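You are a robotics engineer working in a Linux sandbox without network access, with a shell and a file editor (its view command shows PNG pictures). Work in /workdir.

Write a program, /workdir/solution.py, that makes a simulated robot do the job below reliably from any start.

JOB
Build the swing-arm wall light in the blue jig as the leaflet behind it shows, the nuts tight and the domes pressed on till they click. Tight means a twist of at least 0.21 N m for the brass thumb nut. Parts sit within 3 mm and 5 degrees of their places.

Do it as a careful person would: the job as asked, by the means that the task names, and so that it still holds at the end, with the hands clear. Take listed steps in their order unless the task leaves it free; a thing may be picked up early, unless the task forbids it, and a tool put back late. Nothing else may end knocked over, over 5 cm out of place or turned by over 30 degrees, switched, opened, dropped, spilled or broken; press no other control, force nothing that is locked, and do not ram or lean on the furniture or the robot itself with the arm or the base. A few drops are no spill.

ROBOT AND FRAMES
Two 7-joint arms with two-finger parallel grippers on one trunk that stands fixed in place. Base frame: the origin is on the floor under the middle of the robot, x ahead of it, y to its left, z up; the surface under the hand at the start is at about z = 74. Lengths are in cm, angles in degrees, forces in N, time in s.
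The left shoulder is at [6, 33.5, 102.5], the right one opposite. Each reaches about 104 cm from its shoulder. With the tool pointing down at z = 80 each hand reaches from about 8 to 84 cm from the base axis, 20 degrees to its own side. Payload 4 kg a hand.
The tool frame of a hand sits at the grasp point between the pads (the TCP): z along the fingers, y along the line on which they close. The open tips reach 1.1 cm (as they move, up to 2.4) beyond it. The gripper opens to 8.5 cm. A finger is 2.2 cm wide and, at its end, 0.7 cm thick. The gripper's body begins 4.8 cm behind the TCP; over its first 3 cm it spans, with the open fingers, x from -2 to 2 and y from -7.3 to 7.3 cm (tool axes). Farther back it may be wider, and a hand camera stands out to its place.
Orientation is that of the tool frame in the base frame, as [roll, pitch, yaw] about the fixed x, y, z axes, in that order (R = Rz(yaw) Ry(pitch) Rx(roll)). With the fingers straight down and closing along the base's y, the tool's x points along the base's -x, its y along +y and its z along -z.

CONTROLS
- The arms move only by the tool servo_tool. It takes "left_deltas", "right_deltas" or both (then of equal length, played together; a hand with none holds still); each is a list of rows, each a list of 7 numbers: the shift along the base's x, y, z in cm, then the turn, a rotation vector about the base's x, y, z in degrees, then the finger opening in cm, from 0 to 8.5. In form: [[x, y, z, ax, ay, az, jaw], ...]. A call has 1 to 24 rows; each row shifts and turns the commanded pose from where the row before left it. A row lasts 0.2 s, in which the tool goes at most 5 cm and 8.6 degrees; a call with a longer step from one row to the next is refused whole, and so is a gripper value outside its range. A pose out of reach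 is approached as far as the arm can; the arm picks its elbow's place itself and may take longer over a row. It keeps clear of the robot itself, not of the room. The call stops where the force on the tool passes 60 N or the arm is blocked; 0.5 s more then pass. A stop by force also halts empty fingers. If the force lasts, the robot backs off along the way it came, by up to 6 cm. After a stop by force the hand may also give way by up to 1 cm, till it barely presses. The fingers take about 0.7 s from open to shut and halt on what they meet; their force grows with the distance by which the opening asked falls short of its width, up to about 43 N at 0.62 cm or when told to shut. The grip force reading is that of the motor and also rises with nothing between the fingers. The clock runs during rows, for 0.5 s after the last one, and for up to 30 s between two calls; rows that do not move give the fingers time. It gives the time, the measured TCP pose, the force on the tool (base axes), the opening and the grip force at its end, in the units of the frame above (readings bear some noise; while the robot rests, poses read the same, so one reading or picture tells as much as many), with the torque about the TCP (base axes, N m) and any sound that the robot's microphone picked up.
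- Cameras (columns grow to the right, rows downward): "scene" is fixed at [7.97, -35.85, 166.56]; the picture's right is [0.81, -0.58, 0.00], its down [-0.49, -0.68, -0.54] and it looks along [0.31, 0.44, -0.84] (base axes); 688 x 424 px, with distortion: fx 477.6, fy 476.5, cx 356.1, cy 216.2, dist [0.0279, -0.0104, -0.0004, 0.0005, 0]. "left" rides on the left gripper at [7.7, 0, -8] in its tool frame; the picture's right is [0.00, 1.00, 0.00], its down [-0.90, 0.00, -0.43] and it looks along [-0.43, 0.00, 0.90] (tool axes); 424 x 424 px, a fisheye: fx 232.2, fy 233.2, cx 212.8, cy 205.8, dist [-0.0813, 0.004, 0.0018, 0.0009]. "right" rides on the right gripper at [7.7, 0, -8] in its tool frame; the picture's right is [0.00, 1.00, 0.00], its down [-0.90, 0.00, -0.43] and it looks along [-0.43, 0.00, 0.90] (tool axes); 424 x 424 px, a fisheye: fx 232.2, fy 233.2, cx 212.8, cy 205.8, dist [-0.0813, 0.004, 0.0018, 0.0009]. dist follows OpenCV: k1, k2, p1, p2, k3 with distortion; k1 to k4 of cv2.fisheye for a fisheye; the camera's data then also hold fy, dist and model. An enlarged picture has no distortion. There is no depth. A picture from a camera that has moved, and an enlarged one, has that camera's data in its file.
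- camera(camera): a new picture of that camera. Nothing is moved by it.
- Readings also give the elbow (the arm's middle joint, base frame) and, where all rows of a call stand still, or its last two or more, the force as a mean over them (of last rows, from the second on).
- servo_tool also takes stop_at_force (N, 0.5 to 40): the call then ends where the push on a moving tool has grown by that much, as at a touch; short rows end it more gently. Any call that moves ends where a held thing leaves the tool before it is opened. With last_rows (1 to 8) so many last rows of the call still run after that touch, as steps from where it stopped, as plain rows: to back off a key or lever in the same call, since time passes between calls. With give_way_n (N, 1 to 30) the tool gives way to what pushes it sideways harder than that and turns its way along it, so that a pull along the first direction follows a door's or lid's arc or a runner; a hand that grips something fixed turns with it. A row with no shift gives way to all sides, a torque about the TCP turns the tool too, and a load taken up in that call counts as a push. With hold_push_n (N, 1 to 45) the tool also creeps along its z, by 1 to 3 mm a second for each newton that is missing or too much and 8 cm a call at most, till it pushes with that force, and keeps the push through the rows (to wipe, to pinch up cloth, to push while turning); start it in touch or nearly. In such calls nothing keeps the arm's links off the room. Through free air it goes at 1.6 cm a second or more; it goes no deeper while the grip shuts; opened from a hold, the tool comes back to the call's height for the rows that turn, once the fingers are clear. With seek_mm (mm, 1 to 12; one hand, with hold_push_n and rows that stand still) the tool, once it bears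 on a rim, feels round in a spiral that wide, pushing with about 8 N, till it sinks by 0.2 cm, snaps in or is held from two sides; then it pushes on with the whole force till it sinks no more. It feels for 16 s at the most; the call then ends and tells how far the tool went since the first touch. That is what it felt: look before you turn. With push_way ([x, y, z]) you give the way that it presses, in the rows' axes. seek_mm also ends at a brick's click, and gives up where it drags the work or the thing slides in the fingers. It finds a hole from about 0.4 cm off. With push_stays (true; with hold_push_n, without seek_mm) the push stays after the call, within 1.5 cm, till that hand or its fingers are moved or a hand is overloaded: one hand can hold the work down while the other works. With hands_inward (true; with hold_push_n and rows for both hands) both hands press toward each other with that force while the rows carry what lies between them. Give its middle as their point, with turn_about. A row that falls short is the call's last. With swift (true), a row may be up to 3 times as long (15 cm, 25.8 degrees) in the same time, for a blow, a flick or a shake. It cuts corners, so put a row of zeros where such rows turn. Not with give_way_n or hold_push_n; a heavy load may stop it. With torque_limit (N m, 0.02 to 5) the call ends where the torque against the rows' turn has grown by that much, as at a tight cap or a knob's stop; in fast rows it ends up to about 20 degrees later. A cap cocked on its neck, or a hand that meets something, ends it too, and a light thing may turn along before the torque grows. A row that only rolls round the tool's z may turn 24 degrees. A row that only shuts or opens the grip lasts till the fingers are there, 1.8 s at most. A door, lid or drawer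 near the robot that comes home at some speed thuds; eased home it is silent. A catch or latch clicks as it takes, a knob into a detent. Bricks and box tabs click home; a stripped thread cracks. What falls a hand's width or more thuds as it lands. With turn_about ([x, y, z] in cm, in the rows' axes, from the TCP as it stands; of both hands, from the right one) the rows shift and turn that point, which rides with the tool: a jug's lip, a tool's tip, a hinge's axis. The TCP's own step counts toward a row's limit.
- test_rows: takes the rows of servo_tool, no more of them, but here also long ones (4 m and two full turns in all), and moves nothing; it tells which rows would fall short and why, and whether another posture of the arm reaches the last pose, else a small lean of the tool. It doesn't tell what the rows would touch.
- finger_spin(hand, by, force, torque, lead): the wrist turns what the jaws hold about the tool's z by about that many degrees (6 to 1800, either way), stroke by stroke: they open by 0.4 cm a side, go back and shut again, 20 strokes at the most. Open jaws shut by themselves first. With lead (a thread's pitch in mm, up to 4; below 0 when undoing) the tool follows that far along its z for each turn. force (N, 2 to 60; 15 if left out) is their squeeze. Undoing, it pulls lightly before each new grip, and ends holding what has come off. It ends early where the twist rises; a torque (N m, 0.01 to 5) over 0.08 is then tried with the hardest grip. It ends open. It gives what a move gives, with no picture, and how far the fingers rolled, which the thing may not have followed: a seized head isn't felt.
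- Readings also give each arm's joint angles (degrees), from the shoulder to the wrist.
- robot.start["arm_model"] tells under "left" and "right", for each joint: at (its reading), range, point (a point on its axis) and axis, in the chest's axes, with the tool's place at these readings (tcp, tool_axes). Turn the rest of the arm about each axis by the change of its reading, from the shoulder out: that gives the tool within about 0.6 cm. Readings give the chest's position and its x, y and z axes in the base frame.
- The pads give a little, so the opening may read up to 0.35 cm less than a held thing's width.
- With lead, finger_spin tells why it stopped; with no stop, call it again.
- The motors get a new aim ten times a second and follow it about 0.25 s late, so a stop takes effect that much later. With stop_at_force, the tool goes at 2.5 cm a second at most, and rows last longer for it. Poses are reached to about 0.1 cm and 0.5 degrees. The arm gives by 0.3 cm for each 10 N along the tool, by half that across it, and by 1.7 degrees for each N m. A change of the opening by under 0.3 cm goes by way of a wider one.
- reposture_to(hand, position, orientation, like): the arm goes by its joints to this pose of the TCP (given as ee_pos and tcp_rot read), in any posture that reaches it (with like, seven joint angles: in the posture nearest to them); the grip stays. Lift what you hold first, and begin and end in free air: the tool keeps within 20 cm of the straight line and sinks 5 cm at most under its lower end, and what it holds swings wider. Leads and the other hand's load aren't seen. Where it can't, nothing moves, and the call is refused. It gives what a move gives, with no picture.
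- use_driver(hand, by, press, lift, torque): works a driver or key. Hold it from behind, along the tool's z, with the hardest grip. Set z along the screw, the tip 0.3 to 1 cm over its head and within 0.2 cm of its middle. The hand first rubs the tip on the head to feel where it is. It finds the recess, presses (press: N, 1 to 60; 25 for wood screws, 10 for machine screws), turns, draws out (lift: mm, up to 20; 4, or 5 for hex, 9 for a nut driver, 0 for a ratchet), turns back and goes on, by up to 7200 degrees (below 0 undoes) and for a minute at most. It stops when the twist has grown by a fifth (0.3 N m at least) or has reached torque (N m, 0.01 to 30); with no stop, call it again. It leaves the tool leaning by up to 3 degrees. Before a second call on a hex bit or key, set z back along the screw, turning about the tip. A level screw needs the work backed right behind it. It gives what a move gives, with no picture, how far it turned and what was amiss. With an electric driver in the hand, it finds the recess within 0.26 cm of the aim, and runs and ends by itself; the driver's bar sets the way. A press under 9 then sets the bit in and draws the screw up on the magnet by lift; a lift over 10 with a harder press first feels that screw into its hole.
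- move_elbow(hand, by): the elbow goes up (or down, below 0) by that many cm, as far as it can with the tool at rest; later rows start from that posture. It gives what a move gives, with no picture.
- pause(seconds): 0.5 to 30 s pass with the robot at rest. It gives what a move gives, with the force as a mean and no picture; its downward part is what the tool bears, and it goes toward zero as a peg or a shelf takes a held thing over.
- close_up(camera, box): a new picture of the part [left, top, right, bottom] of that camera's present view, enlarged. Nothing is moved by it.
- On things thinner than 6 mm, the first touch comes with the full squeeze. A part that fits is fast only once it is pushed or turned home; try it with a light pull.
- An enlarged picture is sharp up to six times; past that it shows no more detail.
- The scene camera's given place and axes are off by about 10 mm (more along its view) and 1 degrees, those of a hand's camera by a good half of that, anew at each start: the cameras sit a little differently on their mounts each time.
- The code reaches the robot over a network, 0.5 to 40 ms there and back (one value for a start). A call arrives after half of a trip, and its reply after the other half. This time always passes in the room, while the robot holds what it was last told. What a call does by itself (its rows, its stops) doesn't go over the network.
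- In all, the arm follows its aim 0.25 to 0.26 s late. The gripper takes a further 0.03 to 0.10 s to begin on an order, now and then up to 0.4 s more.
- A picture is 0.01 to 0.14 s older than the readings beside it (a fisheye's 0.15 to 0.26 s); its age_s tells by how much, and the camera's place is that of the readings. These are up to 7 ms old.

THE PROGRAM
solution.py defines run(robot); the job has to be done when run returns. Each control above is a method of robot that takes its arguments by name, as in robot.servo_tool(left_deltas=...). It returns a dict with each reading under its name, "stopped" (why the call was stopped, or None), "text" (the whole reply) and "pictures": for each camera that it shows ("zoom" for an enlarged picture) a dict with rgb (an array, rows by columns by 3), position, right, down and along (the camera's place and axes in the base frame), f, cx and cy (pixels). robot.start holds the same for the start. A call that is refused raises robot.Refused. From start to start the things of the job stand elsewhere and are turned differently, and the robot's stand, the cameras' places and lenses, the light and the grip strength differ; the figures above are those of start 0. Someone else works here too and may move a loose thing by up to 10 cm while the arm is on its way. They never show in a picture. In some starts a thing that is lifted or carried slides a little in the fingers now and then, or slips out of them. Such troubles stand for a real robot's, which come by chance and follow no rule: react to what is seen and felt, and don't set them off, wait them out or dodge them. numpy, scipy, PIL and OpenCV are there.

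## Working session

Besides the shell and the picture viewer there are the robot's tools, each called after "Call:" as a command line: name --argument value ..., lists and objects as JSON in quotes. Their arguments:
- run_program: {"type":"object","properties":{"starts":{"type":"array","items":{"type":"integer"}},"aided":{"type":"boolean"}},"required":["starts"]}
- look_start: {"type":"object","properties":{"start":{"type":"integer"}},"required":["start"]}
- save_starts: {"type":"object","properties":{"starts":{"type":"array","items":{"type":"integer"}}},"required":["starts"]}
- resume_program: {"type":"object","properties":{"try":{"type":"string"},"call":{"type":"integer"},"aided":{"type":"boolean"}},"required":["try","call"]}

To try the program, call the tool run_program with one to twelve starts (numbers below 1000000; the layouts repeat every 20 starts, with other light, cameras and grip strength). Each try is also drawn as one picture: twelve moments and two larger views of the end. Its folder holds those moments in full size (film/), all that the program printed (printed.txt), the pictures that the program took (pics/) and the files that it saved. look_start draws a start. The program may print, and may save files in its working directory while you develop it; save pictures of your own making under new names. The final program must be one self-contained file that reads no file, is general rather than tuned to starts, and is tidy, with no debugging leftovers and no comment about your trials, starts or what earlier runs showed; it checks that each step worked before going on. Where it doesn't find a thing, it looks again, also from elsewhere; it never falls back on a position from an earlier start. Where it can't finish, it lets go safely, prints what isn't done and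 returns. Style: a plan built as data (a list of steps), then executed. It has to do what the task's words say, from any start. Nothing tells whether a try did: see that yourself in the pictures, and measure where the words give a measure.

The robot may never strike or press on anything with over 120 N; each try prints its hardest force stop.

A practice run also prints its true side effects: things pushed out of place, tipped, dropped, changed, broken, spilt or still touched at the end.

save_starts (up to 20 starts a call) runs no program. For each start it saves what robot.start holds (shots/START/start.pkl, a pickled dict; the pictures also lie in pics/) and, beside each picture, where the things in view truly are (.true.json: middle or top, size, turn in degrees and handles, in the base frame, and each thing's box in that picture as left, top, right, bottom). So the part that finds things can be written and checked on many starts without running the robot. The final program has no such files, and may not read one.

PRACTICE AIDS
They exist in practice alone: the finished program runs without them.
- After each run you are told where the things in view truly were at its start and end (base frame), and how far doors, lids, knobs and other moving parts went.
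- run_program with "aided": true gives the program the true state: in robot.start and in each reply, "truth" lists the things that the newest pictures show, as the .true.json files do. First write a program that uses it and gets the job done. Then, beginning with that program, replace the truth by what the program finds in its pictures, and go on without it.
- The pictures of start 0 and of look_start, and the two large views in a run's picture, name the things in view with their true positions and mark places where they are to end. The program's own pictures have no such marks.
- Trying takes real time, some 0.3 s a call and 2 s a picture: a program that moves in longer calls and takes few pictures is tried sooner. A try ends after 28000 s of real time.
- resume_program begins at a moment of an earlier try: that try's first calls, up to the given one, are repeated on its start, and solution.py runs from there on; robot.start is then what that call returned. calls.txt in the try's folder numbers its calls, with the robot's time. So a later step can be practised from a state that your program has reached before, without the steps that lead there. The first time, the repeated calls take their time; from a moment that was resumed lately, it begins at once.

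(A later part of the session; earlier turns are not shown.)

Call:
run_program --starts '[0,1,2,3]' --aided true

```text
start 0: the program ran to its end; ended at 881 s after 551 calls; force stops 0; side effects: none; picture: runs/015_start0/film.png
truly, at the start (base frame, cm): short twin-rod arm middle [50.3, 36.0, 76.1], turned -180.0 degrees; short twin-rod arm middle [50.3, -17.0, 76.1], turned -180.0 degrees; black wall bracket middle [57.6, 49.4, 76.5], turned 150.0 degrees; black lamp head middle [47.5, -28.5, 77.0], turned 143.0 degrees; flat-sided brass pivot middle [43.4, 42.3, 78.3], turned -7.0 degrees; red friction washer middle [37.0, 28.0, 76.6], turned -90.0 degrees; flat-sided brass pivot middle [43.7, 20.7, 78.3], turned -90.0 degrees; red friction washer middle [37.0, 20.7, 76.6], turned -90.0 degrees; flat-sided brass pivot middle [43.7, 13.4, 78.3], turned -90.0 degrees; red friction washer middle [37.0, 13.4, 76.6], turned -90.0 degrees; brass thumb nut middle [34.9, 7.1, 75.8], turned 77.0 degrees; brass dome middle [43.5, 5.6, 76.3], turned -90.0 degrees; brass thumb nut middle [36.7, -1.7, 75.8], turned -90.0 degrees; brass dome middle [43.5, -1.7, 76.3], turned -90.0 degrees; brass thumb nut middle [36.7, -9.0, 75.8], turned -90.0 degrees; brass dome middle [43.5, -9.0, 76.3], turned -90.0 degrees
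truly, at the end (base frame, cm): short twin-rod arm middle [55.6, 17.8, 79.4], turned 115.0 degrees; short twin-rod arm middle [55.5, 1.2, 81.6], turned -115.0 degrees; black wall bracket middle [54.6, 26.7, 81.6], turned -91.0 degrees; black lamp head middle [56.3, -7.6, 79.4], turned -90.0 degrees; flat-sided brass pivot middle [59.5, 9.6, 81.0], turned -93.0 degrees; red friction washer middle [51.5, 26.7, 80.5], turned -92.0 degrees; flat-sided brass pivot middle [51.5, 26.7, 81.0], turned -92.0 degrees; red friction washer middle [59.4, 9.5, 80.5], turned -91.0 degrees; flat-sided brass pivot middle [51.5, -7.7, 81.0], turned -93.0 degrees; red friction washer middle [51.4, -7.7, 80.5], turned 167.0 degrees; brass thumb nut middle [51.5, 26.7, 83.1], turned 64.0 degrees; brass dome middle [51.5, 26.7, 83.8], turned -85.0 degrees; brass thumb nut middle [59.5, 9.6, 83.1], turned -100.0 degrees; brass dome middle [59.5, 9.6, 83.8], turned -97.0 degrees; brass thumb nut middle [51.5, -7.7, 83.1], turned -110.0 degrees; brass dome middle [51.5, -7.7, 83.8], turned -90.0 degrees
 0.01] 7.417 [ 0.02 -0.05 -0.02] 0.953
[505 824s] STEP Slot(kind='dome', pockets=('left',), height=7.49) left [43.48  5.58 76.31] 4.081 6.560 (np.float64(150.0), array([ 0., -0.,  0.]))
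[509 831s]    track 78 dome [43.46  5.61 76.31] 0.000 -4.498 0.975
[512 833s]    track 79 dome [43.46  5.6  76.31] 0.000 -5.366 0.999
[516 837s]    settled 2 [ 0.01 -0.02 -0.03] [ 0.12  0.16 -0.17]
[518 841s]    gripped dome 4.520 42.000 [ 0.   -0.03  0.  ] [ 0.06  0.08 -0.17] [-0.2, 0.0, 0.0]
[522 846s]    held 80 dome moved [-0.07  0.01  0.02] [0.33 0.11 0.11] 0.960
[522 846s]    pivot [ 0.05 -0.04 -0.  ] 0.341
[524 848s]    settled 1 [-0.05 -0.01  0.02] [ 0.37 -0.09 -0.11]
[525 851s]    sound heard: snap | stopped in row 11 (left hand): the force on the tool changed by as much as was asked; 
[525 851s]    short: left [ 0.13 -0.06 -0.19] [-0.01  0.22  0.15] [-14.2, 38.2, -33.7, 99.3, 26.0, 50.6, -1.1] heard: snap | stopped in row 11 (left hand): the force on the tool changed by as much as was asked; the commanded pose now lies on the row's line, as 
[525 851s]    lowered dome 6 left -0.026 [-0.08  0.02] [-2.1, 0.9, -1.7]
[529 854s]    confirm 81 Slot(kind='dome', pockets=('left',), height=7.49) [-0.04  0.   -0.01] 7.455 [-0.08 -0.13 -0.07] 0.978
[529 854s] STEP Slot(kind='dome', pockets=('middle',), height=7.49) left [43.46 -1.72 76.31] 4.059 6.560 (np.float64(135.0), array([ 0., -0.,  0.]))
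[532 857s]    track 82 dome [43.44 -1.69 76.31] 0.000 5.260 0.974
[535 859s]    track 83 dome [43.45 -1.68 76.31] 0.000 6.788 0.991
[536 860s]    settled 0 [-0.08 -0.04 -0.08] [-0.05 -0.22  0.09]
[538 864s]    gripped dome 4.570 42.800 [-0.03  0.01  0.15] [-0.11 -0.3   0.09] [-0.6, 0.6, 0.5]
[542 869s]    held 84 dome moved [-0.06  0.01  0.02] [-0.29  0.19  0.1 ] 0.860
[542 869s]    pivot [ 0.03 -0.04 -0.  ] 0.173
[545 871s]    settled 2 [-0.04 -0.05  0.  ] [-0.01 -0.14 -0.07]
[546 874s]    sound heard: snap | stopped in row 11 (left hand): the force on the tool changed by as much as was asked; 
[546 874s]    short: left [-0.03  0.01 -0.22] [-0.04 -0.34  0.01] [7.3, 52.5, -34.7, 70.0, 29.8, 66.7, 1.6] heard: snap | stopped in row 11 (left hand): the force on the tool changed by as much as was asked; the commanded pose now lies on the row's line, as 
[546 874s]    lowered dome 6 left -0.022 [-0.06  0.05] [-2.8, 0.7, -0.7]
[550 877s]    confirm 85 Slot(kind='dome', pockets=('middle',), height=7.49) [-0.01 -0.    0.02] 7.485 [ 0.07 -0.07 -0.07] 0.709
real time 1798 s, cpu 33 s, 85 views

start 1: the program ran to its end; ended at 799 s after 519 calls; force stops 0; side effects: none; picture: runs/015_start1/film.png
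truly, at the start (base frame, cm): short twin-rod arm middle [40.3, 31.0, 76.1], turned -180.0 degrees; short twin-rod arm middle [40.3, -22.0, 76.1], turned -180.0 degrees; black wall bracket middle [46.9, 42.9, 76.7], turned -152.0 degrees; black lamp head middle [43.7, -34.0, 76.6], turned 135.0 degrees; flat-sided brass pivot middle [33.7, 23.0, 78.3], turned -90.0 degrees; red friction washer middle [27.0, 23.0, 76.6], turned -90.0 degrees; flat-sided brass pivot middle [33.7, 15.7, 78.3], turned -90.0 degrees; red friction washer middle [27.0, 15.7, 76.6], turned -90.0 degrees; flat-sided brass pivot middle [33.7, 8.4, 78.3], turned -90.0 degrees; red friction washer middle [27.0, 8.4, 76.6], turned -90.0 degrees; brass thumb nut middle [25.7, 2.5, 75.8], turned 14.0 degrees; brass dome middle [32.7, 1.6, 76.3], turned -169.0 degrees; brass thumb nut middle [26.7, -6.7, 75.8], turned -90.0 degrees; brass dome middle [33.5, -6.7, 76.3], turned -90.0 degrees; brass thumb nut middle [26.7, -14.0, 75.8], turned -90.0 degrees; brass dome middle [33.5, -14.0, 76.3], turned -90.0 degrees
truly, at the end (base frame, cm): short twin-rod arm middle [45.5, 13.0, 79.4], turned 115.0 degrees; short twin-rod arm middle [40.3, -22.0, 76.1], turned -180.0 degrees; black wall bracket middle [46.9, 42.9, 76.6], turned -152.0 degrees; black lamp head middle [46.4, -12.7, 79.6], turned -92.0 degrees; flat-sided brass pivot middle [41.4, 21.8, 81.0], turned -90.0 degrees; red friction washer middle [27.0, 23.0, 76.6], turned -90.0 degrees; flat-sided brass pivot middle [49.5, 4.6, 81.0], turned -90.0 degrees; red friction washer middle [27.0, 15.8, 76.6], turned -88.0 degrees; flat-sided brass pivot middle [41.7, -12.6, 81.2], turned -79.0 degrees; red friction washer middle [26.4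, 8.1, 76.8], turned -86.0 degrees; brass thumb nut middle [25.7, 2.5, 75.8], turned 14.0 degrees; brass dome middle [32.7, 1.6, 76.3], turned -169.0 degrees; brass thumb nut middle [26.7, -6.7, 75.8], turned -90.0 degrees; brass dome middle [33.5, -6.7, 76.3], turned -90.0 degrees; brass thumb nut middle [26.7, -14.0, 75.8], turned -90.0 degrees; brass dome middle [33.5, -14.0, 76.3], turned -90.0 degrees
 dome 0.69 [ 33.5 -14.   76.4] 0;
put on the pivot (right): no pivot is to be seen
[444 645s] TROUBLE
[448 669s]    confirm 107 Slot(kind='washer', pockets=('right',), height=5.28) [0. 0. 0.] 5.280 [0. 0. 0.] 0.009
[452 676s]    confirm 108 Slot(kind='arm', pockets=('left', 'middle'), height=4.18) [-0.03  0.04 -0.  ] 4.001 [-0.03 -0.12  0.04] 0.922
[456 683s]    confirm 109 Slot(kind='pivot', pockets=('right',), height=2.62) [-0.05  0.03  0.  ] 2.620 [ 0.   -0.    0.01] 0.199
[481 712s] survey lamp 0.82 [ 46.4 -12.7  79.7] 6; washer 0.84 [27.  23.  76.6] 0; washer 0.83 [26.9 15.8 76.6] 0; washer 0.42 [26.1  8.1 77. ] 33; bracket 0.85 [46.9 42.9 76.7] 17; arm 0.92 [ 40.3 -22.   76.1] 0; nut 0.89 [26.7 -6.7 75.9] 0; nut 0.88 [ 26.7 -14.   75.9] 0; nut 0.86 [25.6  2.5 75.9] 0; dome 0.82 [33.5 -6.7 76.4] 0; dome 0.73 [ 33.5 -14.   76.4] 0; dome 0.66 [32.7  1.6 76.4] 0;
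put on the pivot (right): no pivot is to be seen
[481 712s] TROUBLE
[485 735s]    confirm 118 Slot(kind='washer', pockets=('right',), height=5.28) [ 0.01  0.   -0.01] 5.269 [-0.  0. -0.] 0.095
[489 742s]    confirm 119 Slot(kind='arm', pockets=('left', 'middle'), height=4.18) [-0.01 -0.05  0.09] 4.090 [-0.23 -0.12 -0.03] 0.866
[493 749s]    confirm 120 Slot(kind='pivot', pockets=('right',), height=2.62) [-0.17 -0.05  0.  ] 2.620 [ 0.   -0.    0.03] 0.243
[518 777s] survey lamp 0.83 [ 46.4 -12.7  79.8] 4; washer 0.85 [27.  15.8 76.6] 0; washer 0.85 [27.  23.  76.6] 0; washer 0.58 [26.4  8.1 76.9] 49; bracket 0.88 [46.9 42.9 76.8] 17; arm 0.90 [ 40.3 -22.   76.1] 0; nut 0.92 [ 26.7 -14.   75.9] 0; nut 0.87 [26.7 -6.7 75.9] 0; nut 0.86 [25.6  2.6 75.9] 0; dome 0.77 [33.5 -6.7 76.4] 0; dome 0.69 [ 33.5 -13.9  76.4] 0; dome 0.68 [32.7  1.6 76.4] 0;
put on the pivot (right): no pivot is to be seen
[518 777s] TROUBLE
not done: put on the pivot (right)
not done: put on the lamp (right)
not done: put on the washer (right)
not done: put on the washer (left)
not done: put on the washer (middle)
not done: put on the bracket (left)
not done: put on the arm (right and middle)
not done: put on the nut (right)
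not done: tighten the nut (right)
not done: put on the nut (left)
not done: tighten the nut (left)
not done: put on the nut (middle)
not done: tighten the nut (middle)
not done: put on the dome (right)
not done: press the dome (right)
not done: put on the dome (left)
not done: press the dome (left)
not done: put on the dome (middle)
not done: press the dome (middle)
real time 1290 s, cpu 164 s, 128 views

start 2: the program ran to its end; ended at 1285 s after 844 calls; force stops 0; side effects: none; picture: runs/015_start2/film.png
truly, at the start (base frame, cm): short twin-rod arm middle [40.3, 26.0, 76.1], turned -180.0 degrees; short twin-rod arm middle [40.3, -27.0, 76.1], turned -180.0 degrees; black wall bracket middle [37.2, 38.8, 76.5], turned -55.0 degrees; black lamp head middle [34.0, -38.2, 77.1], turned -96.0 degrees; flat-sided brass pivot middle [33.7, 18.0, 78.3], turned -90.0 degrees; red friction washer middle [27.0, 18.0, 76.6], turned -90.0 degrees; flat-sided brass pivot middle [33.7, 10.7, 78.3], turned -90.0 degrees; red friction washer middle [27.0, 10.7, 76.6], turned -90.0 degrees; flat-sided brass pivot middle [33.7, 3.4, 78.3], turned -90.0 degrees; red friction washer middle [27.0, 3.4, 76.6], turned -90.0 degrees; brass thumb nut middle [26.7, -4.4, 75.8], turned -90.0 degrees; brass dome middle [33.5, -4.4, 76.3], turned -90.0 degrees; brass thumb nut middle [26.7, -11.7, 75.8], turned -90.0 degrees; brass dome middle [33.5, -11.7, 76.3], turned -90.0 degrees; brass thumb nut middle [26.7, -19.0, 75.8], turned -90.0 degrees; brass dome middle [33.5, -19.0, 76.3], turned -90.0 degrees
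truly, at the end (base frame, cm): short twin-rod arm middle [45.6, 8.0, 79.4], turned 115.0 degrees; short twin-rod arm middle [45.6, -8.7, 81.6], turned -115.0 degrees; black wall bracket middle [44.7, 16.8, 81.6], turned -92.0 degrees; black lamp head middle [46.3, -17.6, 79.4], turned -90.0 degrees; flat-sided brass pivot middle [41.5, 16.8, 81.0], turned -93.0 degrees; red friction washer middle [49.4, -0.4, 80.5], turned -91.0 degrees; flat-sided brass pivot middle [49.5, -0.4, 81.0], turned -93.0 degrees; red friction washer middle [41.5, 16.8, 80.5], turned -92.0 degrees; flat-sided brass pivot middle [41.5, -17.6, 81.0], turned -93.0 degrees; red friction washer middle [41.4, -17.6, 80.5], turned -90.0 degrees; brass thumb nut middle [41.5, 16.8, 83.1], turned -105.0 degrees; brass dome middle [41.5, 16.8, 83.8], turned -82.0 degrees; brass thumb nut middle [41.5, -17.6, 83.1], turned -106.0 degrees; brass dome middle [49.5, -0.4, 83.8], turned -88.0 degrees; brass thumb nut middle [49.5, -0.4, 83.1], turned -106.0 degrees; brass dome middle [41.5, -17.6, 83.8], turned -95.0 degrees
p | stopped in row 11 (right hand): the force on the tool changed by as much as was asked; the commanded pose now lies on the row's line, as
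[792 1223s]    lowered dome 6 left -0.066 [-0.19  0.01] [-2.5, -1.2, -1.4]
[796 1226s]    confirm 151 Slot(kind='dome', pockets=('right',), height=7.49) [-0.12  0.03  0.03] 7.450 [ 0.06 -0.2   0.01] 1.000
[796 1226s] STEP Slot(kind='dome', pockets=('left',), height=7.49) left [33.48 -4.43 76.35] 4.088 6.560 (np.float64(135.0), array([ 0., -0.,  0.]))
[800 1232s]    track 152 dome [33.49 -4.39 76.35] 0.000 -5.252 0.993
[803 1235s]    track 153 dome [33.51 -4.4  76.35] 0.000 -7.415 0.948
[805 1236s]    settled 1 [ 0.07 -0.05 -0.09] [ 0.24  0.18 -0.11]
[807 1241s]    gripped dome 4.560 29.700 [-0.02 -0.09  0.09] [0.02 0.14 0.19] [-0.9, 0.9, -0.6]
[811 1245s]    held 154 dome moved [-0.05 -0.01  0.06] [ 0.19 -0.36 -0.2 ] 0.825
[811 1245s]    pivot [ 0.02 -0.06 -0.  ] 0.176
[815 1248s]    settled 2 [-0.04 -0.03  0.07] [ 0.24 -0.05  0.33]
[816 1251s]    sound heard: snap
[816 1251s]    lowered dome 6 left -0.036 [-0.04  0.01] [-1.2, 3.2, 4.3]
[820 1254s]    confirm 155 Slot(kind='dome', pockets=('left',), height=7.49) [-0.05 -0.01 -0.04] 7.417 [-0.1  -0.04  0.17] 1.000
[820 1254s] STEP Slot(kind='dome', pockets=('middle',), height=7.49) right [ 33.48 -11.72  76.35] 3.881 6.560 (np.float64(-149.99999999999997), array([ 0., -0.,  0.]))
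[824 1261s]    track 156 dome [ 33.5  -11.72  76.35] 0.000 -0.180 0.985
[827 1263s]    track 157 dome [ 33.5  -11.73  76.35] 0.000 -2.628 0.987
[829 1265s]    settled 1 [ 0.02 -0.01  0.02] [ 0.04  0.13 -0.23]
[831 1269s]    gripped dome 4.550 29.900 [-0.06  0.02  0.07] [-0.05  0.09  0.17] [-0.1, 0.4, -0.9]
[835 1274s]    held 158 dome moved [-0.08  0.05  0.04] [-0.04  0.31 -0.21] 0.942
[835 1274s]    pivot [0. 0. 0.] 0
[838 1276s]    settled 2 [0.02 0.02 0.06] [ 0.27 -0.18  0.24]
[839 1279s]    sound heard: snap | stopped in row 11 (right hand): the force on the tool changed by as much as was asked;
[839 1279s]    short: right [-0.18 -0.01 -0.2 ] [0.   0.12 0.01] [22.3, 45.7, -26.2, 80.5, 21.5, 59.2, -23.4] heard: snap | stopped in row 11 (right hand): the force on the tool changed by as much as was asked; the commanded pose now lies on the row's line, as
[839 1279s]    lowered dome 6 left -0.054 [-0.06 -0.14] [0.6, -2.8, 0.6]
[843 1282s]    confirm 159 Slot(kind='dome', pockets=('middle',), height=7.49) [-0.02 -0.1   0.  ] 7.439 [ 0.22 -0.02 -0.16] 0.895
real time 2381 s, cpu 112 s, 159 views

start 3: the program ran to its end; ended at 992 s after 604 calls; force stops 0; side effects: none; picture: runs/015_start3/film.png
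truly, at the start (base frame, cm): short twin-rod arm middle [55.3, 21.0, 76.1], turned -180.0 degrees; short twin-rod arm middle [55.3, -32.0, 76.1], turned -180.0 degrees; black wall bracket middle [58.2, 33.2, 77.1], turned 72.0 degrees; black lamp head middle [58.0, -51.1, 76.4], turned -18.0 degrees; flat-sided brass pivot middle [39.2, 22.2, 78.3], turned -68.0 degrees; red friction washer middle [42.0, 13.0, 76.6], turned -90.0 degrees; flat-sided brass pivot middle [48.4, 34.1, 78.3], turned -92.0 degrees; red friction washer middle [42.0, 5.7, 76.6], turned -90.0 degrees; flat-sided brass pivot middle [48.7, -1.6, 78.3], turned -90.0 degrees; red friction washer middle [42.0, -1.6, 76.6], turned -90.0 degrees; brass thumb nut middle [40.0, -9.7, 75.8], turned 33.0 degrees; brass dome middle [48.5, -9.4, 76.3], turned -90.0 degrees; brass thumb nut middle [41.7, -16.7, 75.8], turned -90.0 degrees; brass dome middle [48.5, -16.7, 76.3], turned -90.0 degrees; brass thumb nut middle [41.7, -24.0, 75.8], turned -90.0 degrees; brass dome middle [48.5, -24.0, 76.3], turned -90.0 degrees
truly, at the end (base frame, cm): short twin-rod arm middle [60.6, 2.9, 79.4], turned 115.0 degrees; short twin-rod arm middle [60.5, -13.8, 81.6], turned -115.0 degrees; black wall bracket middle [59.6, 11.7, 81.6], turned -91.0 degrees; black lamp head middle [61.2, -22.6, 79.4], turned -90.0 degrees; flat-sided brass pivot middle [56.5, 11.7, 81.0], turned -92.0 degrees; red friction washer middle [56.5, 11.7, 80.5], turned -90.0 degrees; flat-sided brass pivot middle [64.4, -5.5, 81.0], turned -93.0 degrees; red friction washer middle [64.4, -5.5, 80.5], turned -79.0 degrees; flat-sided brass pivot middle [56.4, -22.7, 81.0], turned -93.0 degrees; red friction washer middle [56.4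, -22.6, 80.5], turned -90.0 degrees; brass thumb nut middle [56.5, 11.7, 83.1], turned 18.0 degrees; brass dome middle [56.5, 11.7, 83.8], turned -92.0 degrees; brass thumb nut middle [64.4, -5.5, 83.1], turned -108.0 degrees; brass dome middle [64.4, -5.5, 83.8], turned -90.0 degrees; brass thumb nut middle [56.4, -22.7, 83.1], turned -105.0 degrees; brass dome middle [56.4, -22.7, 83.8], turned -92.0 degrees
1.0, 41.0, -20.7, 87.6, 16.3, 54.3, -9.6] heard: snap | stopped in row 11 (right hand): the force on the tool changed by as much as was asked; the commanded pose now lies on the row's line, as
[553 926s]    lowered dome 6 left -0.052 [-0.07 -0.06] [-1.0, -0.5, -0.4]
[557 929s]    confirm 89 Slot(kind='dome', pockets=('right',), height=7.49) [-0.08 -0.05 -0.02] 7.422 [ 0.06 -0.22 -0.02] 0.972
[557 929s] STEP Slot(kind='dome', pockets=('left',), height=7.49) left [48.53 -9.38 76.3 ] 4.714 6.560 (np.float64(135.0), array([ 0., -0.,  0.]))
[561 936s]    track 90 dome [48.46 -9.4  76.3 ] 0.000 1.278 0.995
[564 940s]    track 91 dome [48.47 -9.4  76.3 ] 0.000 2.207 0.937
[566 941s]    settled 1 [ 0.   -0.   -0.03] [0.14 0.01 0.11]
[568 946s]    gripped dome 4.610 27.200 [-0.11  0.02 -0.07] [ 0.07 -0.07  0.11] [0.2, -0.4, 0.3]
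[572 950s]    held 92 dome moved [-0.02  0.01  0.05] [-0.18  0.05  0.47] 0.954
[572 950s]    pivot [0. 0. 0.] 0
[575 953s]    settled 2 [ 0.03 -0.02  0.  ] [-0.05 -0.02  0.1 ]
[576 956s]    sound heard: snap
[576 956s]    lowered dome 6 left -0.061 [ 0.02 -0.09] [-1.4, 0.4, 1.6]
[580 959s]    confirm 93 Slot(kind='dome', pockets=('left',), height=7.49) [-0.   -0.06 -0.03] 7.401 [ 0.02 -0.03  0.  ] 1.000
[580 959s] STEP Slot(kind='dome', pockets=('middle',), height=7.49) right [ 48.54 -16.67  76.3 ] 4.552 6.560 (np.float64(-165.00000000000003), array([ 0., -0.,  0.]))
[584 967s]    track 94 dome [ 48.5  -16.68  76.3 ] 0.000 2.576 0.984
[587 970s]    track 95 dome [ 48.51 -16.69  76.3 ] 0.000 4.215 0.975
[589 971s]    settled 1 [-0.03 -0.07 -0.04] [ 0.   -0.    0.02]
[591 976s]    gripped dome 4.600 28.100 [ 0.02 -0.14 -0.01] [-0.09 -0.03 -0.08] [-0.6, -0.3, -0.9]
[595 980s]    held 96 dome moved [-0.06  0.    0.06] [-0.07  0.05 -0.82] 0.922
[595 980s]    pivot [0. 0. 0.] 0
[598 983s]    settled 2 [ 0.01  0.01 -0.11] [-0.04  0.04  0.2 ]
[599 986s]    sound heard: snap | stopped in row 11 (right hand): the force on the tool changed by as much as was asked;
[599 986s]    short: right [-0.15 -0.01 -0.38] [0.01 0.06 0.14] [21.8, 56.4, -8.5, 52.4, 7.3, 71.7, -14.7] heard: snap | stopped in row 11 (right hand): the force on the tool changed by as much as was asked; the commanded pose now lies on the row's line, as
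[599 986s]    lowered dome 6 left -0.049 [ 0.   -0.04] [0.4, -0.8, 1.3]
[603 989s]    confirm 97 Slot(kind='dome', pockets=('middle',), height=7.49) [ 0.02 -0.02 -0.03] 7.413 [-0.01 -0.03  0.04] 0.934
real time 1934 s, cpu 49 s, 97 views
```

```bash
cd /workdir; grep -v -E "settled|short:" runs/015_start1/printed.txt | cut -c1-210 | head -75
```

```text
[32 45s] jig [46.48  4.52 75.29] 0.049 [-0.41 -0.26 -0.27 -0.7   0.06 -0.29] [-0.19  0.04  1.37 -0.09  0.07 -0.06] [0.75 0.9  0.79 0.68 0.61 0.77 0.91 0.84 0.83 0.78]
[57 76s] survey pivot 0.88 [33.7 15.7 78.4] 0; pivot 0.87 [33.7  8.4 78.4] 0; pivot 0.83 [33.6 23.  78.4] 0; arm 0.94 [40.3 31.  76.1] 0; arm 0.92 [ 40.3 -22.   76.1] 0; lamp 0.89 [ 43.7 -34.   76.7] 7; washer 
[57 76s] STEP Slot(kind='pivot', pockets=('right',), height=2.62) right [33.68  8.4  78.4 ] 3.956 3.000 (np.float64(-135.0), array([ 0., -0.,  0.]))
[61 104s]    track 19 pivot [33.67  8.38 78.4 ] 0.001 0.160 0.874
[64 106s]    track 20 pivot [33.67  8.38 78.4 ] 0.001 0.067 0.925
[68 113s]    gripped pivot 0.940 33.600 [ 0.18  0.1  -0.09] [-0.28  0.14 -0.03] [0.4, -0.7, 0.0]
[72 118s]    held 21 pivot moved [ 0.03  0.02 -0.05] [-0.05  0.42  0.48] 0.930
[75 122s]    lowered pivot 6 left 0.145 [-0.01 -0.04] [-0.7, -0.2, 1.9]
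[79 125s]    confirm 22 Slot(kind='pivot', pockets=('right',), height=2.62) [-0.09 -0.13  0.  ] 2.622 [ 0.01  0.01 -0.11] 0.846
[79 125s] STEP Slot(kind='pivot', pockets=('left',), height=2.62) left [33.65 23.02 78.4 ] 1.843 3.000 (np.float64(165.0), array([ 0., -0.,  0.]))
[83 131s]    track 23 pivot [33.64 23.   78.4 ] 0.001 0.202 0.926
[86 133s]    track 24 pivot [33.65 23.   78.4 ] 0.001 0.356 0.966
[90 139s]    gripped pivot 0.950 33.300 [-0.12  0.07  0.05] [ 0.14 -0.24 -0.24] [-0.1, -0.1, 0.7]
[94 144s]    held 25 pivot moved [ 0.04  0.01 -0.05] [-0.27  0.1  -0.25] 0.918
[99 150s]    lowered pivot 6 left 0.141 [-0.02  0.04] [1.1, -0.5, 0.7]
[103 153s]    confirm 26 Slot(kind='pivot', pockets=('left',), height=2.62) [-0.09  0.03  0.  ] 2.623 [-0.01 -0.01  0.16] 0.920
[103 153s] STEP Slot(kind='pivot', pockets=('middle',), height=2.62) left [33.66 15.7  78.4 ] 3.630 3.000 (np.float64(150.0), array([ 0., -0.,  0.]))
[106 156s]    track 27 pivot [33.67 15.72 78.4 ] 0.001 0.480 0.919
[109 158s]    track 28 pivot [33.66 15.72 78.4 ] 0.002 0.368 0.948
[113 164s]    gripped pivot 0.960 33.900 [ 0.21 -0.03 -0.14] [-0.   -0.    0.07] [0.3, -0.2, 0.9]
[117 169s]    held 29 pivot moved [ 0.02  0.   -0.06] [-0.03  0.04  0.1 ] 0.920
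[119 172s]    lowered pivot 6 left 0.123 [-0.01  0.03] [0.1, 0.4, 0.1]
[123 176s]    confirm 30 Slot(kind='pivot', pockets=('middle',), height=2.62) [-0.1  0.1  0. ] 2.622 [-0.01 -0.   -0.57] 0.805
[123 176s] STEP Slot(kind='arm', pockets=('left', 'middle'), height=4.18) left [40.28 31.01 76.14] 3.360 5.600 (np.float64(180.0), array([ 0., -0.,  0.]))
[126 178s]    track 31 arm [40.25 31.   76.15] 0.000 0.099 0.949
[129 181s]    track 32 arm [40.24 31.02 76.15] 0.000 0.133 0.952
[132 186s]    gripped arm 3.620 33.500 [-0.04 -0.01  0.03] [-0.    0.   -0.07] [-0.3, -0.3, 0.2]
[136 191s]    held 33 arm moved [ 0.06 -0.04 -0.1 ] [ 0.45 -1.75  0.34] 0.914
[136 191s]    pivot [-0.    0.05  0.  ] 0.725
[136 191s]    pivot [0. 0. 0.] 0
[141 200s]    lowered arm 6 left 0.086 [0.04 0.05] [0.5, -0.2, 0.7]
[145 203s]    confirm 34 Slot(kind='arm', pockets=('left', 'middle'), height=4.18) [ 0.01  0.07 -0.08] 4.103 [0.31 0.14 0.18] 0.881
[145 203s] STEP Slot(kind='lamp', pockets=('right',), height=4.18) right [ 43.65 -33.97  76.67] 4.667 6.600 (np.float64(-149.99999999999997), array([ 0., -0.,  0.]))
[149 212s]    track 35 lamp [ 43.74 -33.98  76.78] 6.824 -134.700 0.922
[152 214s]    track 36 lamp [ 43.73 -33.95  76.74] 6.884 -134.790 0.864
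[157 221s]    gripped lamp 4.550 33.500 [ 0.02 -0.02  0.01] [ 0.1  -0.03 -0.09] [-0.8, -0.3, 0.1]
[161 228s]    held 37 lamp moved [-0.13 -0.    0.13] [-0.28  1.32 -0.9 ] 0.412
[161 228s]    pivot [ 0.    0.07 -0.  ] 0.793
[166 234s]    lowered lamp 6 left 4.463 [0.07 0.03] [2.8, 0.3, -1.7]
[167 235s]    lowered lamp 12 left 4.393 [0.05 0.05] [1.5, 0.2, -1.1]
[170 237s]    held 38 lamp moved [-0.02  0.01  0.02] [ 0.09 -0.38 -0.95] 0.471
[170 237s]    pivot [-0.01  0.03  0.  ] 0.454
[175 241s]    lowered lamp 6 left 5.966 [-0.02  0.  ] [1.0, -0.2, -0.3]
[176 243s]    lowered lamp 12 left 5.866 [-0.07 -0.08] [-0.3, 0.3, -1.5]
[179 245s]    held 39 lamp moved [-0.02  0.    0.01] [ 0.05 -0.73  0.16] 0.465
[179 245s]    pivot [ 0.1  -0.04 -0.  ] 0.646
[181 251s]    lowered lamp 6 left 0.295 [-0.06  0.17] [-1.5, 2.2, 1.4]
[185 254s]    confirm 40 Slot(kind='lamp', pockets=('right',), height=4.18) [0.09 0.05 0.07] 4.249 [-0.06 -0.04 -1.76] 0.749
[185 254s] STEP Slot(kind='washer', pockets=('right',), height=5.28) right [26.95  8.42 76.65] 4.485 6.000 (np.float64(-120.00000000000001), array([ 0., -0.,  0.]))
[188 257s]    track 41 washer [26.99  8.36 76.65] 0.000 1.390 0.934
[191 260s]    track 42 washer [26.98  8.35 76.65] 0.000 1.244 0.974
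[195 265s]    gripped washer 3.960 33.700 [0.04 0.08 0.  ] [-0.01 -0.22  0.24] [0.5, -1.2, -0.8]
[199 270s]    held 43 washer moved [ 0.04 -0.   -0.04] [ 0.43  0.   -0.06] 0.856
[199 270s]    pivot [ 0.04 -0.03  0.  ] 0.213
[204 275s]    lowered washer 6 left 4.044 [-0.01  0.02] [-0.7, -1.1, -0.4]
[205 276s]    lowered washer 12 left 4.025 [0.02 0.05] [0.0, -1.3, 1.4]
[208 278s]    held 44 washer moved [ 0.01  0.02 -0.02] [ 0.12  0.92 -0.12] 0.856
[208 278s]    pivot [ 0.03  0.03 -0.  ] 0.215
[212 282s]    lowered washer 6 left 4.093 [ 0.03 -0.02] [0.6, -0.1, 0.2]
[213 283s]    lowered washer 12 left 4.014 [ 0.03 -0.06] [-0.9, 0.3, -0.1]
[216 285s]    held 45 washer moved [-0.03 -0.   -0.01] [-0.62  2.14 -0.09] 0.881
[216 285s]    pivot [ 0.03 -0.05  0.  ] 0.215
[219 288s]    lowered washer 6 left 4.031 [0.09 0.06] [0.4, -0.3, 0.0]
[220 289s]    lowered washer 12 left 3.991 [0.1 0.1] [-1.0, 0.1, 0.2]
put on the washer (right): the washer does not go down into its place
[220 289s] TROUBLE
[222 294s]    lowered washer 5 left 0.661 [-0.29 -0.12] [-0.8, -0.5, 0.7]
[227 300s]    confirm 46 Slot(kind='washer', pockets=('right',), height=5.28) [-0.01 -0.04  0.19] 5.467 [-0.05  0.02 -0.  ] 0.058
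[230 303s]    confirm 47 Slot(kind='lamp', pockets=('right',), height=4.18) [0.   0.06 0.06] 4.309 [-0.11  0.07 -0.25] 0.873
[234 310s]    confirm 48 Slot(kind='arm', pockets=('left', 'middle'), height=4.18) [-0.01 -0.03  0.07] 4.177 [ 0.08 -0.21 -0.08] 0.888
[259 339s] survey washer 0.85 [27.  23.  76.6] 0; washer 0.81 [27.  15.7 76.6] 0; bracket 0.83 [46.9 42.9 76.7] 17; arm 0.92 [ 40.3 -22.   76.1] 0; nut 0.92 [ 26.7 -14.   75.9] 0; nut 0.87 [26.7 -6.7 75.9] 0; n
[259 339s] STEP Slot(kind='washer', pockets=('right',), height=5.28) right [26.98 15.71 76.65] 5.640 6.000 (np.float64(-120.00000000000001), array([ 0., -0.,  0.]))
[262 357s]    track 57 washer [26.97 15.65 76.65] 0.000 1.900 0.938
[265 359s]    track 58 washer [26.96 15.66 76.65] 0.000 2.356 0.958
[268 365s]    gripped washer 3.960 34.100 [-0.1   0.03  0.12] [-0.14 -0.04 -0.14] [0.4, 0.5, -0.3]
```

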